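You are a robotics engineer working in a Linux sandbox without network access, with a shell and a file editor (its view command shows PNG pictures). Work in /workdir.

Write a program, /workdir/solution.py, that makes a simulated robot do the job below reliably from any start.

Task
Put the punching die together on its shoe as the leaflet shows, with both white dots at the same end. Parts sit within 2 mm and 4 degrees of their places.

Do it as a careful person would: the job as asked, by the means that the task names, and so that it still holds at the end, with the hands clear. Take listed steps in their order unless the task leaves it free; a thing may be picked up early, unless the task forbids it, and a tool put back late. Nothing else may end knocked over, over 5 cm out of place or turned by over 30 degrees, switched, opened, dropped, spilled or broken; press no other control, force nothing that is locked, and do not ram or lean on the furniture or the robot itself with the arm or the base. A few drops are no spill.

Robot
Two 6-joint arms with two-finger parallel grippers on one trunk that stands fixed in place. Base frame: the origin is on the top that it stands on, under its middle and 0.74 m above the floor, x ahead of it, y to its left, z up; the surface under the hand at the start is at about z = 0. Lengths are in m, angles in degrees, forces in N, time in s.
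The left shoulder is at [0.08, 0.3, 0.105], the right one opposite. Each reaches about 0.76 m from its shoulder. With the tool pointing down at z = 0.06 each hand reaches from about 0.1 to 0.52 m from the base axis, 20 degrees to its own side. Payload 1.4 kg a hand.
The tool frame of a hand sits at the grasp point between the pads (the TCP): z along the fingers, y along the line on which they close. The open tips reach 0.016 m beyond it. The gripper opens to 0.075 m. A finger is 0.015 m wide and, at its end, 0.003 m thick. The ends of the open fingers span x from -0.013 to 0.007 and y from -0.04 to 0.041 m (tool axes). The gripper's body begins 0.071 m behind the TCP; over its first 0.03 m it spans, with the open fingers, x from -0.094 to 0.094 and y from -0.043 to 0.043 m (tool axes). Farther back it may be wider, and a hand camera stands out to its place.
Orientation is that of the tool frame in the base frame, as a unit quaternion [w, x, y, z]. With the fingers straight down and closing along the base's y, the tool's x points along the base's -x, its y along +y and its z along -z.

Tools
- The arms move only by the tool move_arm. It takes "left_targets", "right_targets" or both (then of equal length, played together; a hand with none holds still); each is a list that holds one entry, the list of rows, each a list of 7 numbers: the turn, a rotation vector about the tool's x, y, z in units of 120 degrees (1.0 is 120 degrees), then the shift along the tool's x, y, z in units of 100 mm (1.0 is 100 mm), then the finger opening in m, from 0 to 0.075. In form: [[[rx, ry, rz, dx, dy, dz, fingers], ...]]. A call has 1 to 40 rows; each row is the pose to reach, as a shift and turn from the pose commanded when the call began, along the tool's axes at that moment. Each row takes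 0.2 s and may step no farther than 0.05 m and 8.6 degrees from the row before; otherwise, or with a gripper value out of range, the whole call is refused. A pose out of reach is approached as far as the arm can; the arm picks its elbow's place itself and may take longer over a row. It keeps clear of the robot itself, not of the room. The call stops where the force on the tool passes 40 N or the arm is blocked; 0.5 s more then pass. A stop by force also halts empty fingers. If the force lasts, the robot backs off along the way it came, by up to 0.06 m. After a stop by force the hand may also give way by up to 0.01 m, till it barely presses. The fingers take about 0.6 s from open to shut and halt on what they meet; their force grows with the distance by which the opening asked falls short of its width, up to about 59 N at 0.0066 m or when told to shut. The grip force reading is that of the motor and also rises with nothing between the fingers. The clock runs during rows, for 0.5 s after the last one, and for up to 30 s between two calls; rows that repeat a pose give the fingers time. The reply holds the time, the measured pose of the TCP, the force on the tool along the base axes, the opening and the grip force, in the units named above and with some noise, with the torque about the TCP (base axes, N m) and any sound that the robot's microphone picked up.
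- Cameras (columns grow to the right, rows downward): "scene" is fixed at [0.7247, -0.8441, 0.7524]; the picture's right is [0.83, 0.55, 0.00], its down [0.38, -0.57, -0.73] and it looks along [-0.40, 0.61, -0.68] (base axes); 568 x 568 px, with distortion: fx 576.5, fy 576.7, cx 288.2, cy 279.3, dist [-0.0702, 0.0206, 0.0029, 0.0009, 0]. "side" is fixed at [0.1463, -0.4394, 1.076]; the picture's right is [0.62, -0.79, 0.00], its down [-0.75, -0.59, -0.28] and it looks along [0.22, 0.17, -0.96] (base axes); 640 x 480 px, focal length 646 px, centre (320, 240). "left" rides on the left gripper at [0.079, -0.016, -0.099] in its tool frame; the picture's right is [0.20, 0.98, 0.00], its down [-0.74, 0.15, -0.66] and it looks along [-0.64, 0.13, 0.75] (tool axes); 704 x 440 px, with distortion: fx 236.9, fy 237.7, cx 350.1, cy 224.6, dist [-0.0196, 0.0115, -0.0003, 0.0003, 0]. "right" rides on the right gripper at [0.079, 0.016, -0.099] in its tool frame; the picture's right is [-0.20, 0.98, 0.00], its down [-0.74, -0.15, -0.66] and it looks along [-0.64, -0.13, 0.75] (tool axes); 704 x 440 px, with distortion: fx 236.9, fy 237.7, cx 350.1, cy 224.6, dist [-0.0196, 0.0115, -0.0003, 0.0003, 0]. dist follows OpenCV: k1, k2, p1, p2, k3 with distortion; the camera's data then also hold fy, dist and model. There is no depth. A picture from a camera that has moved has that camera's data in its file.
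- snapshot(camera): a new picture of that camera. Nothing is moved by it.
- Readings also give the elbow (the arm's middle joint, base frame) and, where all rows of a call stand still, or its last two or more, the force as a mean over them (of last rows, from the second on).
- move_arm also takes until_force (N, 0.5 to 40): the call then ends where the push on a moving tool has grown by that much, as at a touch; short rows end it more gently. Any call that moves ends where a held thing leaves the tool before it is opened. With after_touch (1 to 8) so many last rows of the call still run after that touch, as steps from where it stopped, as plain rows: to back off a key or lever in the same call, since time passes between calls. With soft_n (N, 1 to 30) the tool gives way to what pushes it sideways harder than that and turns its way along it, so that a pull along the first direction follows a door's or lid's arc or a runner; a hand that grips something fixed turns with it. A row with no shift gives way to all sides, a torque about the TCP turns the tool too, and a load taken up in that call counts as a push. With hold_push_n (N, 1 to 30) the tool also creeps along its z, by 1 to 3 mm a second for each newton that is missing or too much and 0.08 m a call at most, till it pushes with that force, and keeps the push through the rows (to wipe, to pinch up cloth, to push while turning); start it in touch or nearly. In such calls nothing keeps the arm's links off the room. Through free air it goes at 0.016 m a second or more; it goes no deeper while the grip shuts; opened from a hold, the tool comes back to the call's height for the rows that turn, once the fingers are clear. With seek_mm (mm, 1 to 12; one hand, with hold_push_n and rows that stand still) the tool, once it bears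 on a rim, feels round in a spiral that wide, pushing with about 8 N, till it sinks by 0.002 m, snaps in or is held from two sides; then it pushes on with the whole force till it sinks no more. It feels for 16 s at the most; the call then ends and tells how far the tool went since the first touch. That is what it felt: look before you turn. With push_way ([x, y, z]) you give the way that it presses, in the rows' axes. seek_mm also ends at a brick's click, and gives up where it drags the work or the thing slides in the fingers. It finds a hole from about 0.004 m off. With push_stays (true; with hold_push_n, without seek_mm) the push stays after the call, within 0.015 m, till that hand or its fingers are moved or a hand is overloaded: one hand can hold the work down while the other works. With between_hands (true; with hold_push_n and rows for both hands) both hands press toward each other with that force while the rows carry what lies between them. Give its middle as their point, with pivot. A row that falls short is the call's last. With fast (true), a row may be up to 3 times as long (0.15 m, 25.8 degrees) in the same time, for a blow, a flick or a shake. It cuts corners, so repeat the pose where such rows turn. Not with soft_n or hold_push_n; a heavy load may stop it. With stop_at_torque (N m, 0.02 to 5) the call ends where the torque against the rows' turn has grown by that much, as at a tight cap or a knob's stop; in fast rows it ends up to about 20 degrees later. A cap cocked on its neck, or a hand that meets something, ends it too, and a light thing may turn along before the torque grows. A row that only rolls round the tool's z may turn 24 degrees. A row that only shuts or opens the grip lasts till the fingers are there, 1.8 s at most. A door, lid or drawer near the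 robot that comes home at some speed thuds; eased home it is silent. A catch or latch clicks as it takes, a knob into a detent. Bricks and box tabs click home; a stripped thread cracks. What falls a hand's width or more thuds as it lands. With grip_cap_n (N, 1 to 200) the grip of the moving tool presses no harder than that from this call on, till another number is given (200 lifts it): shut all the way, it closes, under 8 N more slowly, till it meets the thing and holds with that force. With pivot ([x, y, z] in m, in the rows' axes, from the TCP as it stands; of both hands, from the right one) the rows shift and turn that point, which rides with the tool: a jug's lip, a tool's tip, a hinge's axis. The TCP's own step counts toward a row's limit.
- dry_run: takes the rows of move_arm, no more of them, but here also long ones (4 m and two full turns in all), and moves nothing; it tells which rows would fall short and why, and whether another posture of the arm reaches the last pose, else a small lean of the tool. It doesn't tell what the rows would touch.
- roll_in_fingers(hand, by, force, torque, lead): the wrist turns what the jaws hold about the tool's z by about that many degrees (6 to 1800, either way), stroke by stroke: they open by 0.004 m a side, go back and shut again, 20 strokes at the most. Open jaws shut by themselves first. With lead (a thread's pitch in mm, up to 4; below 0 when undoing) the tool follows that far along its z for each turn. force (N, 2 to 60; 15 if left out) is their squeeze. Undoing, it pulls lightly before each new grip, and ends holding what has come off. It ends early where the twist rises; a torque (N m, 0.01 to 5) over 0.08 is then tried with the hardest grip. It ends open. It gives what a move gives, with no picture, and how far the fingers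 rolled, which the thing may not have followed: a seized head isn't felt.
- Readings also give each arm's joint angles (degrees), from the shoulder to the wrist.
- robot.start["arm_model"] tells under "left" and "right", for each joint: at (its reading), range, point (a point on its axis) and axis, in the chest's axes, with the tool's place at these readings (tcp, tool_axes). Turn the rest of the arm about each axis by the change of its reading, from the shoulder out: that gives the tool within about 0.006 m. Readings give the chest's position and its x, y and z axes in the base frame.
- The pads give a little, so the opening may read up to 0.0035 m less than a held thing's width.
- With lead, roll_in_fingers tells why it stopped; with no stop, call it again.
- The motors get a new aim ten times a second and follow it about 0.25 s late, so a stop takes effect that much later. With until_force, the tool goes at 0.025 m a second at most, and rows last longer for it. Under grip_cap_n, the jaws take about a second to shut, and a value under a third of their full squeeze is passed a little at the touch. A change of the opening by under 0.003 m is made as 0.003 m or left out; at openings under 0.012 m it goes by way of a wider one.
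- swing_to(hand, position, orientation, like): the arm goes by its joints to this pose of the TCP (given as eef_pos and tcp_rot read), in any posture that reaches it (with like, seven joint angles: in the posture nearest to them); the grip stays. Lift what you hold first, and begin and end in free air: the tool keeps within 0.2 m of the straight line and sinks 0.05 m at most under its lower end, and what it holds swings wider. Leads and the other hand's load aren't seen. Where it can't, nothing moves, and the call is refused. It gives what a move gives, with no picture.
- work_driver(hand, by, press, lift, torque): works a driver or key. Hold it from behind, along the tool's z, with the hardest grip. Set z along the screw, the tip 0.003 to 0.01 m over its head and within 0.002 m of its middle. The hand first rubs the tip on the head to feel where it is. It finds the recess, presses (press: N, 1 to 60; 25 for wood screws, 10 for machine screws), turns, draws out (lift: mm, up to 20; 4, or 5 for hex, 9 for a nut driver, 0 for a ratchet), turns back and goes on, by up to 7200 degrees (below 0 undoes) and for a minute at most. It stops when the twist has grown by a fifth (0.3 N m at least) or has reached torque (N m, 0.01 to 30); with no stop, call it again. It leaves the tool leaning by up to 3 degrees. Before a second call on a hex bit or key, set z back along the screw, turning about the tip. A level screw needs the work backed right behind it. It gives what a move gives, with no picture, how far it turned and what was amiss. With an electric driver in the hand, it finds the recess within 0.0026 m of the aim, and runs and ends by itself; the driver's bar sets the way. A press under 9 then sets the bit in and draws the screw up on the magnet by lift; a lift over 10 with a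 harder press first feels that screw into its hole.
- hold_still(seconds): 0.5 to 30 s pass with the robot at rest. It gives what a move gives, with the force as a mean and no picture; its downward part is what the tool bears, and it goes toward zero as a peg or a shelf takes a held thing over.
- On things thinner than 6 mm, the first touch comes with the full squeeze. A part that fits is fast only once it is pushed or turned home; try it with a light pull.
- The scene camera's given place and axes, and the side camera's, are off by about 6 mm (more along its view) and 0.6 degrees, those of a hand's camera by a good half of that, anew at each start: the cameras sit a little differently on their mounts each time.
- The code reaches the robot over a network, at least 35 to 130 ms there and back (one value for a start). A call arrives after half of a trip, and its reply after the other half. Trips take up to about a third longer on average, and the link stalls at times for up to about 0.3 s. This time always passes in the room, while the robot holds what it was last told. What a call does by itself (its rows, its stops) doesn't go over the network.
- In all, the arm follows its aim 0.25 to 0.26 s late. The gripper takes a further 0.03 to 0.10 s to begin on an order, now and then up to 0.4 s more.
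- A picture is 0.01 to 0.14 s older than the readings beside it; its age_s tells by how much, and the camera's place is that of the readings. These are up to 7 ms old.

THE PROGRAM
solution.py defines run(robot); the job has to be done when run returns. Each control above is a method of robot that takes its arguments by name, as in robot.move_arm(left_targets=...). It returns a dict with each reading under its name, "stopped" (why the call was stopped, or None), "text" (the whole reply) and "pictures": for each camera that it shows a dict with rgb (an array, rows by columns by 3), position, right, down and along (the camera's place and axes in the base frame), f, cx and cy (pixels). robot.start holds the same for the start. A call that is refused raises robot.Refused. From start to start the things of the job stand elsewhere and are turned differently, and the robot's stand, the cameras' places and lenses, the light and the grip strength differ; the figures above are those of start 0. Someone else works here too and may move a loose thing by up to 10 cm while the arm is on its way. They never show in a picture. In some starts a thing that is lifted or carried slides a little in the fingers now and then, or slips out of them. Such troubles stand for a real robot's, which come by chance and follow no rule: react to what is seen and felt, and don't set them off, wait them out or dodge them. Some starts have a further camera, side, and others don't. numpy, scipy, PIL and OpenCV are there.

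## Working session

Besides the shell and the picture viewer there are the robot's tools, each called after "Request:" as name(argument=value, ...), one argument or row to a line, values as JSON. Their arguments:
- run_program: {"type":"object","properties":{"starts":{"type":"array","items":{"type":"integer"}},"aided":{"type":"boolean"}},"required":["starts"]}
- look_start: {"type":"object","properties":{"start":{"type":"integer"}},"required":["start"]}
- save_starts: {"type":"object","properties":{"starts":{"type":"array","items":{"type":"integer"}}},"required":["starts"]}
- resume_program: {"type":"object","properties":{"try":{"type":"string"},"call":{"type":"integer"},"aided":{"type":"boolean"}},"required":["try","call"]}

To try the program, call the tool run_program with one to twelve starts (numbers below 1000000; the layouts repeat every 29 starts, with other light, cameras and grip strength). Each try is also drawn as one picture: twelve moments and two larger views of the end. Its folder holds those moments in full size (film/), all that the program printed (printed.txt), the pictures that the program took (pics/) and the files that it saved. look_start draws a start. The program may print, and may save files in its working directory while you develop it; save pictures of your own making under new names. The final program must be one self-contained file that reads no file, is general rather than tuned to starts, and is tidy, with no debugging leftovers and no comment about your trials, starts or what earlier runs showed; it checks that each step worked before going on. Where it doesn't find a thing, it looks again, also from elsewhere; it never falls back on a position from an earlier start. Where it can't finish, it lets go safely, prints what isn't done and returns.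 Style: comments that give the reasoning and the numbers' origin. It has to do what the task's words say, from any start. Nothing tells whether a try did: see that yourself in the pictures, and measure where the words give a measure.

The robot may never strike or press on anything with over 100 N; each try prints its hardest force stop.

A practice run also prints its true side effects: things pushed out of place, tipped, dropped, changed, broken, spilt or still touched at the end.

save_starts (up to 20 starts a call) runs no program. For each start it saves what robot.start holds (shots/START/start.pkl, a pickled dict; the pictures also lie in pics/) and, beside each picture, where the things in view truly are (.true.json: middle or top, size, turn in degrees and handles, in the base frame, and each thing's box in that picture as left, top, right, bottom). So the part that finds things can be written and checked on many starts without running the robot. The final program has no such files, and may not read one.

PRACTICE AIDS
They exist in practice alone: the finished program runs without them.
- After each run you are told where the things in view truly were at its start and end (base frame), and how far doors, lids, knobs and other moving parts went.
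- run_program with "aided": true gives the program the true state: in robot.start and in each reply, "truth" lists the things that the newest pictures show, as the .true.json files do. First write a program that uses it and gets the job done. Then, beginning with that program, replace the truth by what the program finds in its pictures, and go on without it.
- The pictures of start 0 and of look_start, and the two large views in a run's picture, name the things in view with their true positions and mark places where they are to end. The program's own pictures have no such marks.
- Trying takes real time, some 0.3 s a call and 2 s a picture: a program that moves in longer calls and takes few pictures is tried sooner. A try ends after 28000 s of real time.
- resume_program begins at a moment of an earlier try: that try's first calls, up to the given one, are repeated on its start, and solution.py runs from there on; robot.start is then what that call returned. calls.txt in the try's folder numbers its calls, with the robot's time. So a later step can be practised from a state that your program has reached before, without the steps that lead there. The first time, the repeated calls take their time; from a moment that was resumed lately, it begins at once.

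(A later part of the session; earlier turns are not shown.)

```bash
cd /workdir && cat src/60_fit* src/65_find*
```

```text
# ---------------------------------------------------------------------------
# Measuring a thing's pose by laying its model's edges on those in pictures.
# ---------------------------------------------------------------------------

LIGHT = ((np.arange(256) / 255) ** GAMMA).astype(np.float32)
# Brightness and two colour differences; these count extra, since the wood's grain hardly shows in them.
CHANNELS = np.array([[0.33, 0.34, 0.33], [1.2, -1.2, 0], [0, 1, -1]], np.float32).T
EDGE_STEP = 2.0  # pixels between the points at which an edge is looked for
FAINT_EDGE = 3.0  # grey levels per pixel: about the strongest of the wood's grain


def spaced_along(starts, ends, step):
    """Evenly spaced points on a chain of straight pieces, with their directions."""
    lengths = norm(ends - starts)
    before = np.r_[0, np.cumsum(lengths)]
    at = np.arange(step / 2, before[-1], step)
    piece = np.searchsorted(before, at) - 1
    along = unit(ends - starts)[piece]
    return starts[piece] + along * (at - before[piece])[:, None], along


def visible_edges(thing, picture, others):
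    """Points and directions of the thing's edges that nothing known hides from the picture."""
    eye = apply(inverse(thing.pose), picture.eye)
    pixel = norm(eye - [0, 0, thing.kind.height / 2]) / picture.focal[0]
    step = max(EDGE_STEP * pixel, thing.kind.radius / 30)
    chains = [solid.edges(eye) for solid in thing.kind.solids]
    chains += [(rim, np.roll(rim, -1, 0)) for rim in thing.kind.rims if eye[2] > rim[0, 2]]
    pieces = [spaced_along(*chain, step) for chain in chains]
    owner = np.concatenate([np.full(len(piece[0]), i) for i, piece in enumerate(pieces)])
    points, along = map(np.vstack, zip(*pieces))
    seen = np.ones(len(points), bool)
    for i, solid in enumerate(thing.kind.solids):
        seen &= (owner == i) | ~solid.hides(eye, points, -0.1 * MM - 1.2 * MM * (owner.max() >= len(thing.kind.solids)))
    points, along = apply(thing.pose, points[seen]), along[seen] @ thing.pose[:3, :3].T
    seen = picture.inside(picture.project(points), 6)
    # An edge within a pixel or two of something in front of it cannot be told from that thing's.
    seen &= ~picture.gripper.hides(picture.eye, points, 0.8 * MM)
    nearer = points + unit(picture.eye - points) * 3 * pixel
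    for other in others:
        offset = other.pose[:3, 3] - picture.eye
        aside = norm(np.cross(offset, unit(thing.pose[:3, 3] - picture.eye)))
        if other is not thing and aside < other.kind.size + thing.kind.size:
            seen &= ~other.hides(picture.eye, nearer, pixel)
    return points[seen], along[seen]


def edge_frames(picture, points, along):
    pixels = picture.project(points)
    way = unit(picture.project(points + along * 1e-4) - pixels)
    return pixels, way, way[:, ::-1] * [1, -1]


def nearest_edges(picture, points, along, reach):
    """For each point the picture's edge beside it: pixel, normal and strength.

    Blur acts on the light itself, so the edge is placed in linear light and not in grey levels.
    """
    pixels, way, normal = edge_frames(picture, points, along)
    offsets = np.arange(-reach - 2, reach + 2.01, 0.5)
    grid = (pixels[:, None, None] + normal[:, None, None] * offsets[:, None, None]
            + way[:, None, None] * np.array([-1, 0, 1])[:, None])
    light = picture.sample(cv2.LUT(picture.rgb, LIGHT), grid.reshape(len(points), -1, 2))
    light = light.reshape(len(points), -1, 3, 3).mean(2)
    grey_per_light = 255 / GAMMA * (light.mean(1, keepdims=True) + 0.003) ** (1 / GAMMA - 1)
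    slope = norm(gaussian_filter1d((light * grey_per_light) @ CHANNELS, 1.2, axis=1, order=1)) * 2
    peak = np.zeros(slope.shape, bool)
    peak[:, 4:-4] = (slope[:, 4:-4] >= slope[:, 3:-5]) & (slope[:, 4:-4] > slope[:, 5:-3])
    best = np.clip(np.argmax(slope * peak * np.exp(-(offsets / reach) ** 2), 1), 1, len(offsets) - 2)
    before, top, after = (slope[np.arange(len(points)), best + i] for i in (-1, 0, 1))
    found = offsets[best] + np.clip(0.25 * (before - after) / np.minimum(before - 2 * top + after, -1e-6), -0.5, 0.5)
    return pixels + normal * found[:, None], normal, top * peak[np.arange(len(points)), best]


def agreement(picture, pixels, way):
    """For each set of pixels, how nearly the picture's slopes run across edges that lie that way."""
    smooth = cv2.GaussianBlur(picture.rgb.astype(np.float32) @ CHANNELS, (0, 0), 0.8)
    by_x, by_y = (picture.sample(cv2.Sobel(smooth, -1, *order, scale=1 / 8), pixels) for order in ((1, 0), (0, 1)))
    cosine, sine = way.astype(np.float32).T[..., None]
    across, lengthwise = norm(by_x * sine - by_y * cosine), norm(by_x * cosine + by_y * sine)
    return ((across - lengthwise) / (across + lengthwise + 5)).mean(1)


def best_shift(picture, points, along, reach):
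    """The shift in whole pixels at which the edges agree best with the picture."""
    pixels, way, _ = edge_frames(picture, *(a[::1 + len(points) // 150] for a in (points, along)))
    shifts = np.array(list(itertools.product(range(-reach, reach + 1), repeat=2)))
    return shifts[agreement(picture, pixels + shifts[:, None], way).argmax()]


def best_move(thing, moves, picture, others):
    """The thing's pose after that one of many small moves with which its edges agree best with the picture."""
    points, along = visible_edges(thing, picture, others)
    if not len(points):
        return thing.pose
    points, along = (a[::1 + len(points) // 150] for a in (points, along))
    return moves[agreement(picture, picture.project(apply(moves, points)), edge_frames(picture, points, along)[1]).argmax()] @ thing.pose


class Fit:
    """Moves things as one rigid body until their edges lie on those in the pictures.

    spread tells how far the body may be off: turns, then shifts, in the axes of the anchor.
    With search (pixels) the first picture is searched that far before the fine steps.
    Afterwards: move (to be applied to the poses), support (the share of the visible edges
    that the pictures bear out), count (of edge points) and doubt (what is left of spread).
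    """

    def __init__(self, things, pictures, spread, others=(), anchor=None, search=0, reaches=(4, 2.5, 1.5)):
        self.anchor = things[0].pose if anchor is None else anchor
        self.spread = np.r_[np.maximum(spread, 1e-6), 0.2]  # the last: outlines seem up to 0.2 pixels wider or narrower
        self.x, self.doubt = np.zeros(7), self.spread
        self.support, self.count = 0.0, 0
        for stage, reach in enumerate((search,) * (search > 0) + tuple(reaches)):
            moved = [Thing(thing.kind, self.move @ thing.pose) for thing in things]
            around = moved + [other for other in others if other not in things]
            views = []
            for picture in pictures:
                points, along = map(np.vstack, zip(*(visible_edges(thing, picture, around) for thing in moved)))
                if len(points) < 6:
                    continue
                if search and not stage:
                    pixels, _, normal = edge_frames(picture, points, along)
                    found = pixels + best_shift(picture, points, along, reach), normal, np.full(len(points), 20.0)
                    views = [(picture, apply(inverse(self.move), points), *found, np.zeros(len(points)))]
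                    break
                found = nearest_edges(picture, points, along, reach)
                middle = picture.project(moved[0].middle)
                outward = np.sign(((found[0] - middle) * found[1]).sum(1))
                views.append((picture, apply(inverse(self.move), points), *found, outward))
            if not views:
                self.support, self.count = 0.0, 0
                return
            self.settle(views, max(reach / 4, 0.35))

    @property
    def evidence(self):
        """The number of edge points borne out, beyond those that chance would give."""
        return (self.support - 0.15) * self.count

    @property
    def move(self):
        return self.move_by(self.x)

    def move_by(self, x):
        return self.anchor @ twist(x[:6]) @ inverse(self.anchor)

    def misses(self, views, x):
        move = self.move_by(x)
        return np.concatenate([((picture.project(apply(move, points)) - pixels) * normal).sum(1) + outward * x[6]
                               for picture, points, pixels, normal, _, outward in views])

    def settle(self, views, tolerance):
        strength = np.concatenate([view[4] for view in views])
        trust = strength ** 2 / (strength ** 2 + (2 * FAINT_EDGE) ** 2)
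        misses = self.misses(views, self.x)
        slopes = np.array([self.misses(views, self.x + nudge) - misses for nudge in np.eye(7) * 1e-6]).T * 1e6
        for _ in range(4):
            # Neighbouring points err alike, so each counts as if it were good to 0.7 pixels only.
            weight = trust / (1 + (misses / tolerance) ** 2) / 0.7 ** 2
            matrix = slopes.T @ (slopes * weight[:, None]) + np.diag(self.spread ** -2)
            step = -np.linalg.solve(matrix, slopes.T @ (weight * misses) + self.x / self.spread ** 2)
            self.x, misses = self.x + step, misses + slopes @ step
        self.doubt = np.sqrt(np.diag(np.linalg.inv(matrix)))
        self.support, self.count = np.mean(trust / (1 + (misses / 0.8) ** 4)), len(misses)


def best_fit(thing, poses, picture, spread, others, anchor=None, **how):
    """Fits the thing from each of these poses; gives the best support and the pose that goes with it."""
    others = [other for other in others if other is not thing]
    fits = [Fit([Thing(thing.kind, pose)], [picture], spread, others, anchor, **how) for pose in poses]
    best = int(np.argmax([fit.support for fit in fits]))
    trace("fit", f"best {best} of {len(fits)}", thing, fits[best])
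    return fits[best].support, fits[best].move @ poses[best]


def spread_of(shift_mm, height_mm=0.0, yaw_deg=0.0, lean_deg=0.0):
    return np.r_[lean_deg * DEG, lean_deg * DEG, yaw_deg * DEG, shift_mm * MM, shift_mm * MM, height_mm * MM]


# ---------------------------------------------------------------------------
# Finding things. The pictures are laid over each other at the height of a
# kind's top, where only that kind is sharp. Patches of its colour and size
# are then tried against the pictures' edges.
# ---------------------------------------------------------------------------

# Tints beside the wood, with their spreads, as read off the parts' tops in many pictures.
STEEL = (-0.1, -0.13, -0.23), (0.45, 0.05, 0.08)
BLACK = (-1.05, -0.15, -0.30), (0.3, 0.05, 0.08)
TINTS = {
    LEAFLET: ((0.3, -0.15, -0.25), (0.3, 0.05, 0.08)),
    SHOE: ((-0.58, -0.19, -0.33), (0.25, 0.04, 0.07)),
    STRIPPER: ((-0.38, -0.36, -0.48), (0.3, 0.08, 0.1)),
    TOP_PLATE: ((0.15, -0.14, -0.24), (0.35, 0.05, 0.07)),
    PILLAR: STEEL, SMALL_BUTTON: STEEL, LARGE_BUTTON: STEEL, SMALL_PUNCH: BLACK, LARGE_PUNCH: BLACK,
    COLLAR: ((-0.5, 0.17, 0.36), (0.35, 0.07, 0.16)),
    RED_SPRING: ((-0.4, 0.55, -0.13), (0.35, 0.2, 0.15)),
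    YELLOW_SPRING: ((-0.1, 0.06, 0.65), (0.35, 0.06, 0.25)),
}
PILLAR_IN_RACK = 4 * MM  # the rack's holes end this far over the bench
SURE = 0.2  # the least score of a find: its edge support times the root of its colour share; real parts reach 0.35 to 0.7


def clear_views(pictures, thing, others, count):
    """The pictures that show the thing's top largest."""
    marks = np.vstack([thing.middle, apply(thing.pose, thing.kind.points[::1 + len(thing.kind.points) // 8])])
    worth = []
    for picture in pictures:
        seen = picture.inside(picture.project(marks), 6) & ~picture.gripper.hides(picture.eye, marks, 2 * MM)
        for other in others:
            if other is not thing and other.kind.size > 0.1:
                seen &= ~other.hides(picture.eye, marks, -3 * MM)
        worth.append(seen.mean() ** 2 * abs(picture.eye[2] - thing.middle[2]) / norm(thing.middle - picture.eye) ** 3)
    return [pictures[i] for i in np.argsort(worth)[::-1][:count] if worth[i] > 0.1 * max(worth)]


def dot_contrast(thing, pictures):
    """How much lighter the white dot's place is than the same place at the other end."""
    places = apply(thing.pose, DOTS[thing.kind] * np.array([[1, 1, 1], [-1, -1, 1]]))
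    levels = []
    for picture in pictures:
        pixels = picture.project(places)
        seen = picture.inside(pixels, 2) & ~picture.gripper.hides(picture.eye, places, 2 * MM)
        levels.append(np.where(seen, picture.sample(picture.tints_beside_wood(), pixels[None])[0, :, 0], np.nan))
    plain = TINTS[thing.kind][0][0]
    here, there = (np.median(seen[seen == seen]) if (seen == seen).any() else None for seen in np.reshape(levels, (-1, 2)).T)
    if here is None or there is None:  # a dot is lighter than its plate by 0.8 or so
        return 0.0 if here is there else here - plain - 0.4 if there is None else plain + 0.4 - there
    return here - there


class Sweep:
    CELL, COARSE = 2 * MM, 5

    def __init__(self, pictures, low, high):
        self.pictures, self.low = pictures, np.array(low, float)
        counts = np.ceil((np.array(high) - self.low) / (self.CELL * self.COARSE)).astype(int)
        self.shape = tuple(counts * self.COARSE)
        self.knots = self.spot(np.moveaxis(np.indices(counts), 0, -1) * self.COARSE + (self.COARSE - 1) / 2)
        self.tints = [picture.tints_beside_wood() for picture in pictures]
        self.clear = [picture.clear_of_gripper().astype(np.float32) for picture in pictures]

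    def spot(self, cells):
        return self.low + np.asarray(cells) * self.CELL

    def views(self, images, z):
        """Each image as it falls on the level z, and how much its picture can tell there."""
        knots = np.dstack([self.knots, np.full(self.knots.shape[:2], z)])
        for picture, image, clear in zip(self.pictures, images, self.clear):
            pixels = picture.project(knots)
            if picture.eye[2] > z + 0.01 and picture.inside(pixels).any():
                size = (picture.eye[2] - z) / norm(knots - picture.eye) ** 3
                pixels, size = (cv2.resize(a.astype(np.float32), self.shape[::-1]) for a in (pixels, size ** 1.5))
                yield picture.sample(image, pixels), size * (picture.sample(clear, pixels) > 0.99)

    def share(self, tint, z):
        """For each cell of the level z, the share of the pictures that show that tint there."""
        mean, spread = np.float32(tint)
        alike = [np.exp(-0.25 * (((image - mean) / spread) ** 2 @ np.ones(3, np.float32))) for image in self.tints]
        total, weights = np.zeros((2,) + self.shape, np.float32)
        for view, weight in self.views(alike, z):
            total += view * weight
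            weights += weight
        return total / (weights + 0.3)

    def seen_against_wood(self, levels):
        """For each level, the cells that some picture shows in front of bare wood: they are empty."""
        woods = [cv2.erode(picture.wood(), np.ones((3, 3))) for picture in self.pictures]
        return [np.any([(view > 0.99) & (weight > 0.3) for view, weight in self.views(woods, z)], 0) for z in levels]

    @staticmethod
    def peaks(score, count, apart):
        score = score.copy()
        for _ in range(count):
            cell = np.unravel_index(score.argmax(), score.shape)
            if score[cell] < 0.1:
                return
            yield cell
            cv2.circle(score, (int(cell[1]), int(cell[0])), int(apart), 0, -1)

    def round_guesses(self, kind, foot, free):
        radius = norm(np.moveaxis(np.indices((25, 25)), 0, -1) - 12) * self.CELL
        bore = norm(kind.rims[0][0, :2]) if kind.rims else -1
        top = (radius > bore) & (radius < kind.radius - 0.5 * MM)
        around = (radius > kind.radius + 3 * MM) & (radius < kind.radius + 9 * MM)
        score = cv2.filter2D(self.share(TINTS[kind], foot + kind.height), -1, top / top.sum() - around / around.sum()) * free
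        return [(standing(*self.spot(cell), z=foot), score[cell]) for cell in self.peaks(score, 5, 8)]

    def flat_guesses(self, layers, free, turn):
        """layers: (share, low corner, high corner, width of a border that lacks the tint), in the kind's frame."""
        offsets = (np.moveaxis(np.indices((125, 125)), 0, -1) - 62) * 2 * self.CELL
        yaws = np.arange(0, turn, 5 * DEG)
        scores = np.zeros((len(yaws),) + free[::2, ::2].shape, np.float32)
        for share, low, high, border in layers:
            share = cv2.blur(share, (3, 3))[::2, ::2]
            for score, yaw in zip(scores, yaws):
                local = offsets @ spin(2, yaw)[:2, :2]
                outside = np.maximum(low - local, local - high).max(-1)
                on, beside = outside < 0, (outside > 2 * MM) & (outside < border)
                score += cv2.filter2D(share, -1, on / on.sum() - beside / beside.sum()) / len(layers)
        best = scores.max(0) * free[::2, ::2]
        return [(standing(*self.spot(np.multiply(cell, 2)), yaws[scores[:, cell[0], cell[1]].argmax()]), best[cell])
                for cell in self.peaks(best, 3, 6)]

    def free(self, kind, others, floor):
        """The cells in which a thing could rest at that height: clear of the others, and over one if off the bench."""
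        cells = self.spot(np.moveaxis(np.indices(self.shape)[:, ::2, ::2], 0, -1))
        over, under = (np.dstack([cells, np.full(cells.shape[:2], floor + z * MM)]) for z in (5, -3))
        free = np.full(cells.shape[:2], True) if floor < 0.01 else np.any([other.distance(under) < 0 for other in others], 0)
        for other in others:
            if {kind, other.kind} != {PILLAR, RACK}:
                free &= other.distance(over) > 4 * MM
        return cv2.resize(free.astype(np.float32), self.shape[::-1], interpolation=cv2.INTER_NEAREST)

    def guesses(self, kind, others, floor):
        free = self.free(kind, others, floor)
        if kind.round:
            return self.round_guesses(kind, floor, free)
        if kind is RACK:
            # It hardly differs from the bench in colour, but the pillars stand in its first two holes.
            pillars = [other.pose[:2, 3] for other in others if other.kind is PILLAR]
            first = RACK.rims[0].mean(0)[0]
            return [(standing(*a, np.arctan2(*(b - a)[::-1])) @ shift(-first), 0.5) for a, b in itertools.permutations(pillars, 2)]
        if kind is LEAFLET:
            # A level cut through the sloping sheet is a strip, and the higher the farther back.
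            front, back = LEAFLET_FACE[0], LEAFLET_FACE[2]
            cuts = [front + (back - front) * z / back[2] for z in (0.0, 0.07, 0.14)]
            return self.flat_guesses([(self.share(TINTS[kind], z), np.array([-0.21, y]), np.array([0.21, y + 0.025]), 0.025)
                                      for _, y, z in cuts], free, 2 * np.pi)
        plate = kind.solids[0]
        layer = self.share(TINTS[kind], floor + plate.high[2]), plate.low[:2], plate.high[:2], 0.014
        return [(shift(floor * UP) @ pose, score) for pose, score in self.flat_guesses([layer], free, np.pi)]

    def standing_things(self, kind, others, floor):
        """Things of that kind which the pictures may show upright at that height, each with its score."""
        for pose, colour in self.guesses(kind, others, floor):
            thing = Thing(kind, pose)
            views = clear_views(self.pictures, thing, others, 5)
            reaches = (10, 6, 4, 2.5) if kind is LEAFLET else (5, 3, 1.5)
            fit = Fit([thing], views, spread_of(4 if kind.round else 8, yaw_deg=0 if kind.round else 3), others, reaches=reaches)
            thing.pose = fit.move @ thing.pose
            if kind in DOTS:
                if dot_contrast(thing, views[:3]) < 0:
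                    thing.pose = thing.pose @ spin(2, np.pi)
                fit = Fit([thing], views, spread_of(3, yaw_deg=2), others, reaches=(3, 1.5))
                thing.pose = fit.move @ thing.pose
            yield fit.support * np.sqrt(colour), thing

    def lying_things(self, kind, others, floor):
        """Likewise for a round part that has fallen over. Its colour tells the way it lies only if it is long."""
        radius = kind.solids[0].r
        corner = np.array([kind.height / 2, 0.8 * radius])
        layer = self.share(TINTS[kind], floor + radius), -corner, corner, 0.014
        for pose, colour in self.flat_guesses([layer], self.free(None, others, floor), np.pi):
            pose = shift(floor * UP) @ pose
            thing = Thing(kind, pose @ kind.lying)
            views = clear_views(self.pictures, thing, others, 4)
            if views:
                turns = np.array([-4, 0, 4] if kind is PILLAR else range(0, 360, 20)) * DEG
                thing.pose = best_fit(thing, pose @ spin(2, turns) @ kind.lying, views[0], spread_of(5, yaw_deg=6), others, pose, search=14)[1]
                # It may rest on something, which takes a fit in height and slope as well.
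                fits = [Fit([thing], views, spread, others, shift(thing.middle), reaches=(7, 4, 2.5, 1.5))
                        for spread in (spread_of(3, 0, 4), spread_of(4, 4, 4, 5))]
                fit = fits[int(fits[1].support > fits[0].support + 0.08)]
                thing.pose = fit.move @ thing.pose
                yield fit.support * np.sqrt(colour), thing

    def find(self, kinds, others):
        """One upright thing for each entry of kinds, as far as they are found. Large ones first: they hide small ones."""
        things = []
        flat = [[kind] for kind in kinds if not kind.round and kind is not RACK]
        for group in flat + [[kind for kind in kinds if kind.round], [RACK] * (RACK in kinds)]:
            found = [one for kind in dict.fromkeys(group)
                     for one in self.standing_things(kind, others + things, PILLAR_IN_RACK * (kind is PILLAR))]
            for score, thing in sorted(found, key=lambda one: -one[0]):
                taken = any(other.kind.round and norm(other.pose[:2, 3] - thing.pose[:2, 3]) < 0.018 for other in others + things)
                if score > SURE and thing.kind in group and not (taken and thing.kind.round):
                    group.remove(thing.kind)
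                    things.append(thing)
                    if thing.kind is LEAFLET:
                        others = others + [Thing(EASEL, thing.pose)]
        return things

    def anyhow(self, kind, others):
        """All things of a kind that the pictures may show: upright or fallen, on the bench or on something flat."""
        floors = [0.0] + [PILLAR_IN_RACK] * (kind is PILLAR)
        floors += [other.pose[2, 3] + other.kind.solids[0].high[2] for other in others
                   if other.kind in (SHOE, RACK, STRIPPER, TOP_PLATE) and kind is not SHOE]
        for floor in floors:
            if self.free(kind, others, floor).any():
                yield from self.standing_things(kind, others, floor)
                if kind.round and floor != PILLAR_IN_RACK:
                    yield from self.lying_things(kind, others, floor)
```

```bash
cd /workdir && cat src/70_plan*
```

```text
# ---------------------------------------------------------------------------
# Planning: which hand takes a part, from where, and by which way.
# ---------------------------------------------------------------------------

# The steep pitches serve to stand up a part that has fallen over.
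PITCHES, HEADINGS = np.arange(-60, 66, 5) * DEG, np.arange(0, 360, 10) * DEG

# The width that is gripped, and the fingertips' height over the part's foot (mm): low on flat parts,
# and on the others high enough to stay over whatever the part goes into.
GRIPS = {SMALL_BUTTON: (21.8, 20.5), LARGE_BUTTON: (27.6, 20.5), PILLAR: (15.9, 84), COLLAR: (28, 3), STRIPPER: (36, 2),
         RED_SPRING: (20, 12), YELLOW_SPRING: (26, 12), SMALL_PUNCH: (18, 37.5), LARGE_PUNCH: (24, 37.5), TOP_PLATE: (20, 23)}
TAKE_ROOM, RELEASE_ROOM = 14 * MM, 8 * MM  # how much wider than the part the fingers open
OUT_OF_RACK = 35 * MM

# Balls (x, y, z, radius in mm) that fill a finger, y counted outward from its pad, and the rest of the gripper.
FINGER_BALLS = np.array([(x, r, z, r) for z, r, xs in ((14.5, 1.5, (5.5, 2, -2)), (9, 2.2, (5, 0, -6)), (2, 3, (4, -4, -12)),
                                                       (-8, 4, (3, -5, -13, -21)), (-19, 6, (1, -10, -20, -30)),
                                                       (-33, 9, (-2, -20, -38)), (-53, 13, (-6, -28, -50))) for x in xs]) * MM
BODY_BALLS = np.array([(x, y, z, 12) for x in (-12, -35, -58, -81) for y in (-33, -11, 11, 33) for z in (-77, -103)]
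                      + [(-44, 0, -130, 34), (-44, 0, -166, 36), (25, 0, -120, 14), (55, 0, -118, 16)]) * MM
CAMERA_BALL = np.array([86, 17, -107, 15]) * MM
# The wrist's motors and the forearm: link, place on it and radius.
LINK_BALLS = [(3, (0.04, 0, 0.074), 0.04), (3, (0.07, 0, 0.074), 0.04), (3, (0, 0, 0), 0.05)] + [
    (2, (-0.06, 0, z), 0.04) for z in (0.06, 0.12, 0.18)]

TRUNK = Kind("trunk", [rod(130, 0, 75), rod(70, 75, 900)])
ARM_FOOT = Kind("arm's foot", [Box(0.08, 0.21, 0, 0.022), rod(80, 0, 75), rod(110, 75, 150)])
WALL = Kind("wall", [Box(1.6, 0.2, 0, 1.0)])
CLUTTER_HEIGHT = 0.08  # of what else stands on the bench: tins and cartons


def pinch(spot, tips, heading, pitch):
    """The tool with its pads over a spot and the fingertips' lower corner at that height."""
    under_pad = 4 * MM * np.cos(pitch) + 5 * MM * abs(np.sin(pitch))
    return tool_pose(spot * [1, 1, 0] + (tips + under_pad)[..., None] * UP, heading, pitch) @ shift(-PAD)


def grasps(kind):
    """Tool poses in the part's frame, by pitch and heading."""
    pitch, heading = np.meshgrid(PITCHES, HEADINGS, indexing="ij")
    return pinch(np.zeros(3), GRIPS[kind][1] * MM, heading, pitch)


def loose_grasps(thing):
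    """Grasps that reach farther than the proper ones and hold well enough for dragging.

    Gives tool poses, their costs, the turn that the shutting jaws give the thing, and the opening.
    """
    kind = thing.kind
    if thing.directed:
        # Anywhere along a plate, and askew by as much as the jaws' opening allows.
        along, askew = (np.arange(-70, 71, 14), range(-40, 41, 10)) if not kind.round else ([0], [0])
        along, askew, end, pitch = np.array(list(itertools.product(along, askew, (0, 180), range(-10, 51, 5)))).T
        spots = apply(thing.pose, np.outer(along * MM, [1, 0, 0]) + kind.round * GRIPS[kind][1] * MM * UP)
        heading = np.arctan2(*thing.pose[1::-1, 2 * kind.round]) + (end + askew) * DEG
        tools = pinch(spots, apply(thing.pose, kind.points)[:, 2].min() + 2 * MM, heading, pitch * DEG)
        costs = (askew / 20) ** 2 + (along / 70) ** 2 + (pitch / 35) ** 2
        return tools, costs, askew * DEG, GRIPS[kind][0] * MM + TAKE_ROOM if kind.round else OPEN
    # Rolled jaws lift the camera off the bench. Should they slip, they had better push the part back than away.
    rolls, beyond = (range(-30, 31, 10), (0, 2, 4)) if kind.squat else ([0], [0])
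    heading, pitch, roll, beyond = np.array(list(itertools.product(range(0, 360, 5), range(36, 67, 2), rolls, beyond))).T
    tips = thing.pose[2, 3] + (kind.height - 9 * MM if kind.squat else GRIPS[kind][1] * MM)
    spots = thing.middle + spin(2, heading * DEG)[:, :3, 0] * beyond[:, None] * MM
    tools = pinch(spots, tips, heading * DEG, pitch * DEG) @ shift(PAD) @ spin(2, roll * DEG) @ shift(-PAD)
    return tools, (roll / 20) ** 2 + (4 - beyond) / 2, np.zeros(len(tools)), GRIPS[kind][0] * MM + TAKE_ROOM


def hovering(tool, kind):
    """The pose from which a part is looked at and approached: fingertips 25 mm over it, and drawn back as they lean."""
    rise = 25 * MM + kind.height - GRIPS[kind][1] * MM
    back = -tool[..., :3, 2] * [1, 1, 0]
    return shift(rise * (UP + 0.7 * back)) @ tool


def same_when_turned(kind, costs):
    """Each heading's cost if the part may be turned in the ways that leave it as it was."""
    if kind.round:
        return np.broadcast_to(costs.min(-1, keepdims=True), costs.shape)
    return np.minimum(costs, np.roll(costs, len(HEADINGS) // 2, -1)) if kind is TOP_PLATE else costs


def across(only):
    """The headings that will do: all, or only the two at which the jaws close across a part's x."""
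    return np.arange(len(HEADINGS)) % (len(HEADINGS) // 2 if only else 1) == 0


def within_range(q):
    return ((q > LOWEST) & (q < HIGHEST)).all(-1)


def posture_cost(q):
    """Low for a bent elbow and a wrist near its middle."""
    cost = (np.maximum(50 * DEG - q[..., 2], 0) / (25 * DEG)) ** 2 + (q[..., 4] / (45 * DEG)) ** 2 + (q[..., 5] / (120 * DEG)) ** 2
    return np.where(within_range(q), cost, np.inf)


def pitch_cost():
    """At 10 degrees the fingertips stand right under the wrist, and the camera still looks well down."""
    return ((PITCHES[:, None] - 8 * DEG) / (25 * DEG)) ** 2


def crowding(gap):
    """The fingers need 25 mm round a part, and 50 mm leave the choice of a grasp free."""
    return np.where(gap > 0.025, np.maximum(0.05 - gap, 0) / 0.02, np.inf)


@functools.lru_cache(maxsize=None)
def surface_points(kind):
    """Points about a centimetre apart on a part's outside."""
    points = []
    for solid in kind.solids:
        low, high = solid.points.min(0), solid.points.max(0)
        levels = np.linspace(low[2], high[2], 2 + int((high[2] - low[2]) / 0.015))
        if isinstance(solid, Cylinder):
            points += [circle(solid.r, z, count=8) for z in levels]
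        else:
            points.append(list(itertools.product(np.linspace(low[0], high[0], 17), (low[1], 0, high[1]), levels)))
    return np.vstack(points)


def robot_balls(arm, q, opening, loaded=False):
    """Centres (for each posture) and radii of balls that fill the gripper, the forearm and what it carries."""
    camera = CAMERA_BALL * [1, SIDE[arm.hand], 1, 1]
    fingers = [np.c_[centres, FINGER_BALLS[:, 3]] for centres in on_both_fingers(FINGER_BALLS[:, :3], opening)]
    balls = np.vstack(fingers + [BODY_BALLS, camera])
    if loaded:
        load = apply(arm.in_hand, surface_points(arm.held.kind))
        balls = np.vstack([balls, np.c_[load, np.zeros(len(load))]])
    links = link_poses(arm.hand, q)
    centres = [apply(links[link], point)[..., None, :] for link, point, _ in LINK_BALLS]
    return (np.concatenate([apply(arm.pose_at(q), balls[:, :3])] + centres, -2),
            np.r_[balls[:, 3], [radius for _, _, radius in LINK_BALLS]])


class Bench:
    """What is known to stand on the bench, and how much room that leaves."""

    def __init__(self, arms):
        self.arms, self.things = arms, []
        self.fixed = [Thing(TRUNK, np.eye(4))] + [Thing(ARM_FOOT, standing(*arm_base(arm.hand)[:2])) for arm in arms]
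        self.sweep = None

    def map_clutter(self, sweep):
        """Whatever is neither bare wood nor a known thing is kept clear of as well."""
        for thing in self.things:
            if thing.kind is LEAFLET:
                self.fixed += [Thing(EASEL, thing.pose), Thing(WALL, thing.pose @ shift(0, 0.26))]
        bare, *above = sweep.seen_against_wood((0.0, 0.025, 0.05))
        cells = np.dstack([sweep.spot(np.moveaxis(np.indices(sweep.shape), 0, -1)), np.full(sweep.shape, 5 * MM)])
        known = np.min([thing.distance(cells) for thing in self.things + self.fixed[:-1]], 0) < 0.025
        # Slivers under 3 cm are what parts hide from the cameras, not things.
        clutter = cv2.morphologyEx((~(bare | np.any(above, 0) | known)).astype(np.uint8), cv2.MORPH_OPEN, np.ones((15, 15)))
        self.sweep = sweep
        self.to_clutter = cv2.distanceTransform(1 - clutter, cv2.DIST_L2, 3) * sweep.CELL

    def beside_clutter(self, points):
        cells = np.clip(((points[..., :2] - self.sweep.low) / self.sweep.CELL).astype(int), 0, np.array(self.sweep.shape) - 1)
        return self.to_clutter[cells[..., 0], cells[..., 1]]

    def room(self, arm, q, opening, loaded=False, ignore=(), also=()):
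        """For each posture, the narrowest gap between the arm and anything else, up to 2 cm."""
        centres, radii = robot_balls(arm, q, opening, loaded)
        gaps = np.minimum(centres[..., 2] - radii, 0.02)
        if self.sweep:
            gaps = np.minimum(gaps, np.maximum(self.beside_clutter(centres), centres[..., 2] - CLUTTER_HEIGHT) - radii)
        radii = np.broadcast_to(radii, gaps.shape)
        for thing in [thing for thing in self.things if thing not in ignore and thing is not arm.held] + self.fixed + list(also):
            low, high = (pick(apply(thing.pose, thing.kind.points), 0) for pick in (np.min, np.max))
            near = np.maximum(low - centres, centres - high).max(-1) < radii + 0.02
            if near.any():
                gaps[near] = np.minimum(gaps[near], thing.distance(centres[near]) - radii[near])
        gap = gaps.min(-1)
        # The arms' own links, as thick lines: those of the other arm, which is parked, and this one's upper arm.
        for other in self.arms:
            links = link_poses(other.hand, q if other is arm else other.parked)
            chain = [links[1][..., :3, 3], links[2][..., :3, 3]]
            if other is not arm:
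                chain += [links[3][:3, 3], apply(links[3], (0.07, 0, 0.074)), apply(links[5], (0, 0, 0.08)), apply(links[5], WRIST_TO_TCP)]
            for start, end in zip(chain, chain[1:]):
                start, span = start[..., None, :], (end - start)[..., None, :]
                count = -3 if other is arm else None  # the forearm may lie along the upper arm
                offsets = centres[..., :count, :] - start
                along = np.clip((offsets * span).sum(-1) / (span * span).sum(-1), 0, 1)
                thickness = 0.04 if other is arm else 0.08
                gap = np.minimum(gap, (norm(offsets - along[..., None] * span) - radii[..., :count]).min(-1) - thickness)
        return gap

    def costs(self, arm, tools, opening, usable=True, ignore=(), also=(), check=True):
        """The cost of each grasp, given the tool's poses from the lowest to the highest; infinite if it won't do."""
        q = arm.joints_at(np.array(tools))
        cost = np.where(usable, posture_cost(q).max(0), np.inf)
        if check and np.isfinite(cost).any():
            open_ = np.isfinite(cost)
            # The fingertips are meant to come within 2 mm of what is under them, so that height is judged apart.
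            lowest = self.room(arm, q[0][open_], opening, ignore=ignore, also=also)
            raised = arm.joints_at(shift(5 * MM * UP) @ tools[0][open_])
            postures = np.concatenate([np.where(np.isnan(raised), q[1][open_], raised)[None], q[1:, open_]])
            gap = self.room(arm, postures, opening, ignore=ignore, also=also).min(0)
            cost[open_] += np.where((lowest > 0.5 * MM) & (gap > 2.5 * MM), np.maximum(7 * MM - gap, 0) / (2 * MM), np.inf)
        return cost

    def table_costs(self, arm, thing, pose=None, check=True):
        """Costs of taking the thing from where it is, or of taking or leaving it at that pose (or poses, unchecked)."""
        kind, place = thing.kind, thing.pose if pose is None else pose
        tool = place[..., None, None, :, :] @ grasps(kind)
        hover = hovering(tool, kind)
        tools = [tool, shift((hover - tool)[..., :3, 3] / 2) @ tool, hover] if check else [tool, hover]
        if kind is PILLAR:
            tools.append(shift(OUT_OF_RACK * UP) @ tool)
        there = [Thing(kind, pose)] if check and pose is not None else []
        usable = across(kind is STRIPPER or lean_of(place).max() > 45 * DEG)
        return pitch_cost() + self.costs(arm, tools, GRIPS[kind][0] * MM + TAKE_ROOM, usable, [thing] * len(there), there, check)

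    def seat_costs(self, arm, thing, seat):
        """Costs of fitting the thing, and for each grasp how far over its seat it has to be let go."""
        kind = thing.kind
        tool = seat.pose @ grasps(kind)
        top = seat.entry + seat.HOVER - seat.floor
        best, drop = np.full(tool.shape[:2], np.inf), np.zeros(tool.shape[:2])
        for low in np.array([0, 4, 8, 12, 16] if seat.guide is PILLAR else [0]) * MM:
            tools = [shift(height * UP) @ tool for height in np.linspace(low, top, 4)]
            # The fitting is where the pitch matters most; and a longer slide is a little worse.
            cost = self.costs(arm, tools, GRIPS[kind][0] * MM + RELEASE_ROOM, across(kind is STRIPPER), [thing])
            cost += 2 * pitch_cost() + low / (10 * MM)
            drop[cost < best] = low
            best = np.minimum(best, cost)
        return best, drop

    def best_carry(self, kind, taking, leaving):
        """The cheapest (cost, arm, tool in the part's frame when taken, and when left, index of the latter)."""
        total = np.array([same_when_turned(kind, a) + b for a, b in zip(taking, leaving)])
        hand, pitch, heading = np.unravel_index(total.argmin(), total.shape)
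        turns = range(len(HEADINGS)) if kind.round else (0, len(HEADINGS) // 2) if kind is TOP_PLATE else (0,)
        first = min(((heading + turn) % len(HEADINGS) for turn in turns), key=lambda i: taking[hand][pitch, i])
        return Carry(total.min(), self.arms[hand], grasps(kind)[pitch, first], grasps(kind)[pitch, heading], (hand, pitch, heading))

    def gaps_round(self, thing, poses):
        """For each of these poses, the gap between the thing and its nearest neighbour."""
        feet = apply(poses, surface_points(thing.kind)[::2]) * [1, 1, 0] + 5 * MM * UP
        return np.min([other.distance(feet) for other in self.things + self.fixed if other is not thing]
                      + [self.beside_clutter(feet)], 0).min(-1)

    def free_spots(self, thing):
        """Spots of bare bench 3 cm apart, the turns that matter there, and a cost for each that grows as room runs out."""
        spots = np.array(list(itertools.product(np.arange(0.1, 0.6, 0.03), np.arange(-0.66, 0.67, 0.03))))
        reach = np.min([norm(spots - arm_base(arm.hand)[:2]) for arm in self.arms], 0)
        spots = shift(np.c_[spots, np.zeros(len(spots))][(reach > 0.18) & (reach < 0.53)])
        yaws = HEADINGS[:1] if thing.kind.round else HEADINGS
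        cost = crowding(self.gaps_round(thing, spots[:, None] @ spin(2, yaws)))
        return spots[np.isfinite(cost).any(1)], yaws, cost[np.isfinite(cost).any(1)]

    def fitting(self, thing, seat, taking=None):
        """The best carry to the seat, given the costs of taking the thing."""
        costs, drops = zip(*(self.seat_costs(arm, thing, seat) for arm in self.arms))
        carry = self.best_carry(thing.kind, np.zeros_like(costs) if taking is None else taking, costs)
        carry.drop = np.array(drops)[carry.index]
        return carry, costs

    def plan(self, thing, seat):
        """The next carry of the thing toward its seat: straight there, or to a spot from which that is easier."""
        kind = thing.kind
        taking = [self.table_costs(arm, thing) for arm in self.arms]
        best, fitting = self.fitting(thing, seat, taking)
        # A carry more is worth about 30 degrees of pitch at the seat, and more for a part that topples easily.
        extra = 6 if kind.round and not kind.squat else 3
        least = extra + np.min(taking) + np.min(fitting)
        if best.cost <= least + 1 or not np.isfinite(least):
            return best
        # Spots are ranked by the arms' reach alone, which is quick, and only the first ones checked for room.
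        spots, yaws, crowded = self.free_spots(thing)
        any_way = Thing(TOP_PLATE if kind is STRIPPER else kind, None)
        there = np.array([self.table_costs(arm, any_way, spots, False) for arm in self.arms], np.float32)
        legs = [np.array([same_when_turned(kind, cost) for cost in ends], np.float32)[:, None] for ends in (taking, fitting)]
        arrive, leave = (np.array([(np.roll(there, -turn, -1) + leg).min((0, 2, 3)) for turn in range(len(yaws))]).T for leg in legs)
        nearer = 20 + 20 * norm(spots[:, :2, 3] - seat.pose[:2, 3])[:, None]  # where even that takes a further carry
        rank = arrive + np.minimum(leave, nearer) + crowded + extra
        for _ in range(24):
            spot, turn = np.unravel_index(rank.argmin(), rank.shape)
            if not rank[spot, turn] < best.cost:
                break
            pose = spots[spot] @ spin(2, yaws[turn])
            there = [self.table_costs(arm, thing, pose) for arm in self.arms]
            relay = self.best_carry(kind, taking, there)
            relay.cost += min(self.best_carry(kind, there, fitting).cost, nearer[spot, 0]) + crowded[spot, turn] + extra
            relay.spot = pose
            best = min(best, relay, key=lambda carry: carry.cost)
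            rank[spot] = np.inf
        return best

    def choose(self, things, seat):
        """The best carry or drag for any of these things, and that thing. One that lies may be stood on either end."""
        def plans(planner):
            for thing in things:
                poses = [thing.pose]
                if thing.fallen and len(thing.kind.solids) == 1:
                    poses.append(thing.pose @ shift(thing.kind.height * UP) @ spin(0, np.pi))
                for thing.pose in poses:
                    yield planner(thing), thing, thing.pose

        for planner in (lambda thing: self.plan(thing, seat), self.plan_drag):
            best, thing, pose = min(plans(planner), key=lambda plan: plan[0].cost)
            thing.pose = pose
            if np.isfinite(best.cost):
                break
        return best, thing

    def still_fits(self, carry, seat):
        costs, drops = self.seat_costs(carry.arm, carry.arm.held, seat)
        carry.drop = drops[carry.index[1:]]
        return costs[carry.index[1:]] < carry.cost + 3

    def spot_for(self, arm):
        """A pose close by in which the arm can leave what it holds, just as it holds it."""
        thing = arm.held
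        spots, yaws, crowded = self.free_spots(thing)
        poses = spots[:, None] @ spin(2, HEADINGS)
        tools = poses @ inverse(arm.in_hand)
        tools = np.array([tools, hovering(tools, thing.kind)])
        cost = crowded + norm(spots[:, None, :3, 3] - thing.middle) / 0.15
        likely = cost + self.costs(arm, tools, 0, check=False)
        cost += self.costs(arm, shift(3 * MM * UP) @ tools, arm.width + RELEASE_ROOM, likely < np.sort(likely, None)[400])
        if not np.isfinite(cost.min()):
            raise Hopeless(f"there is no place to put the {thing.kind.name} down")
        return poses[np.unravel_index(cost.argmin(), cost.shape)]

    def plan_drag(self, thing):
        """For a thing that cannot be taken where it is: a loose grasp, and a place near by to drag it to."""
        tools, costs, turns, opening = loose_grasps(thing)
        costs = np.array([costs + self.costs(arm, [tools, hovering(tools, thing.kind)], opening) for arm in self.arms])
        hands, which = np.nonzero(np.isfinite(costs))
        if not len(hands):
            return Drag(np.inf, None, None, opening, None)
        pads = apply(tools[which], PAD)
        turned = shift(pads) @ spin(2, np.outer([0.5, 1], turns[which])) @ shift(-pads) @ thing.pose
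        costs = costs[hands, which] + np.maximum(10 * MM - self.gaps_round(thing, turned).min(0), 0) / (2 * MM)
        drags = []
        for i in np.argsort(costs)[:6]:
            arm, tool = self.arms[hands[i]], tools[which[i]]
            cost, path = self.best_drag(thing, turned[1, i], arm, tool, opening)
            drags.append(Drag(costs[i] + cost, arm, inverse(thing.pose) @ tool, opening, path))
        return min(drags, key=lambda drag: drag.cost)

    def best_drag(self, thing, pose, arm, tool, opening):
        """The cost and the moves of the best straight drag for a thing that the tool holds in that pose."""
        steps, ground = np.arange(-0.12, 0.121, 0.03), Thing(thing.kind, pose).ground
        ends = np.array([(0, 0, turn * DEG, x, y, 0) for turn in range(-50, 51, 25) for x in steps for y in steps])
        moves = ground @ twist(ends * np.linspace(0, 1, 7)[1:, None, None]) @ inverse(ground)
        gaps = self.gaps_round(thing, moves @ pose)
        # A little of its weight is taken, which keeps the fingertips off the bench.
        moves, places = shift(3 * MM * UP) @ moves, moves[-1] @ pose
        tools = np.concatenate([moves @ tool, hovering(moves[-1:] @ tool, thing.kind)])
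        cost = self.costs(arm, tools, opening, gaps.min(0) > min(self.gaps_round(thing, pose) - MM, 12 * MM), [thing]) / 2
        cost += crowding(np.maximum(gaps[-1], 0.026)) + norm(ends[:, 3:]) / 0.08 + 2 * ends[:, 2] ** 2
        # A place from which it still cannot be taken counts by how near it is.
        far = 20 + 100 * np.min([norm(places[:, :2, 3] - arm_base(one.hand)[:2]) for one in self.arms], 0)
        likely = cost + np.min([self.table_costs(one, thing, places, False).min((1, 2)) for one in self.arms] + [far], 0)
        best = np.inf, None
        for i in np.argsort(likely)[:8]:
            if likely[i] < best[0]:
                taking = min([self.table_costs(one, thing, places[i]).min() for one in self.arms] + [far[i]])
                best = min(best, (cost[i] + taking, moves[:, i]), key=lambda one: one[0])
        return best

    def way_to(self, arm, goal):
        """Postures that lead to the goal with room to spare: lifted at the shoulder as far as it takes."""
        def lifted(q, angle):
            return np.clip(q + np.array([0, -1, 0, 1, 0, 0]) * angle * DEG, LOWEST, np.maximum(HIGHEST, q))

        def folded(q):
            return np.r_[q[0], FOLDED[1:4], q[4:] / 2]

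        ways = [[lifted(arm.q, a), lifted(goal, b)] for a, b in sorted(itertools.product((0, 6, 13, 22, 34), repeat=2), key=sum)]
        ways += [[lifted(arm.q, a), folded(arm.q), folded(goal), lifted(goal, b)] for a in (6, 22) for b in (6, 22)]
        best, widest = None, 0
        for way in ways:
            corners = np.array([arm.q] + way + [goal])
            q = np.vstack([np.linspace(a, b, 2 + int(abs(b - a).max() / (1.5 * DEG))) for a, b in zip(corners, corners[1:])])
            gap = self.room(arm, q, arm.width if arm.held else max(arm.width, arm.opening), arm.held is not None)
            # Near its ends a way cannot have more room than they have; from there on it wants 15 mm.
            tips = arm.pose_at(q)[:, :3, 3]
            wanted = np.minimum(15 * MM, np.minimum(*(max(gap[end] - MM, -0.02) + norm(tips - tips[end]) / 8 for end in (0, -1))))
            spare = (gap - wanted).min() + 10 * MM
            if spare > widest:
                best, widest = corners[1:], spare
            if spare >= 10 * MM:
                break
        if best is None:
            raise Trouble(f"no free way for the {arm.hand} arm")
        return [q for q, before in zip(best, [arm.q] + list(best)) if abs(q - before).max() > 1e-6] or [goal]


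Drag = collections.namedtuple("Drag", "cost arm taken opening moves")


class Carry:
    def __init__(self, cost, arm, taken, left, index):
        self.cost, self.arm, self.taken, self.left, self.index = cost, arm, taken, left, index
        self.spot = None  # where the part is set down on the bench, if it does not go to its seat
        self.drop = 0.0  # how far over its seat it is let go


class Seat:
    """A part's place on the shoe, and the entrances through which its foot has to find its way there."""
    HOVER = 15 * MM

    def __init__(self, shoe, kind, x, floor, *entrances):
        self.shoe, self.kind, self.x, self.floor = shoe, kind, x * MM, floor * MM
        self.entrances = [(height * MM, guide) for height, guide in entrances]
        self.entry, self.guide = self.entrances[0]
        self.thing = None  # the part that has been fitted here
        self.helped = 0  # how often it had to be helped down after it was let go
        self.feet = np.array([rim.mean(0) * [1, 0, 0] for rim in kind.rims[:2]] or [np.zeros(3)])  # where it has to enter

    @property
    def pose(self):
        return self.shoe.pose @ shift(self.x, 0, self.floor)

    def has_entered(self, thing):
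        """Whether a part is upright in line with the seat, between it and the entrance."""
        offset = (thing.pose - self.pose)[:3, 3]
        return lean_of(thing.pose) < 8 * DEG and norm(offset[:2]) < 3 * MM and -2.5 * MM < offset[2] < self.entry - self.floor + 4 * MM

    def is_filled_by(self, thing):
        """The task allows 2 mm and 4 degrees; a picture tells a height to about 0.5 mm and a lean to 1 degree."""
        return self.has_entered(thing) and thing.pose[2, 3] < self.floor + 1.2 * MM and lean_of(thing.pose) < 2.5 * DEG


# The leaflet's steps in their order: part, place along the shoe, height of its foot when seated, and the
# height and owner of each entrance (mm). The small button, the red spring and the small punch go at the dot's end.
STEPS = [
    (SMALL_BUTTON, -25, 5, (24, SHOE)), (LARGE_BUTTON, 25, 5, (24, SHOE)),
    (PILLAR, -74, 5, (24, SHOE)), (PILLAR, 74, 5, (24, SHOE)),
    (COLLAR, -74, 24, (117, PILLAR)), (COLLAR, 74, 24, (117, PILLAR)),
    (STRIPPER, 0, 38, (117, PILLAR)),
    (RED_SPRING, -25, 46, (49, STRIPPER)), (YELLOW_SPRING, 25, 46, (49, STRIPPER)),
    (SMALL_PUNCH, -25, 38.6, (74, RED_SPRING), (46, STRIPPER)), (LARGE_PUNCH, 25, 38.6, (74, YELLOW_SPRING), (46, STRIPPER)),
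    (TOP_PLATE, 0, 84.7, (117, PILLAR)),
]
```

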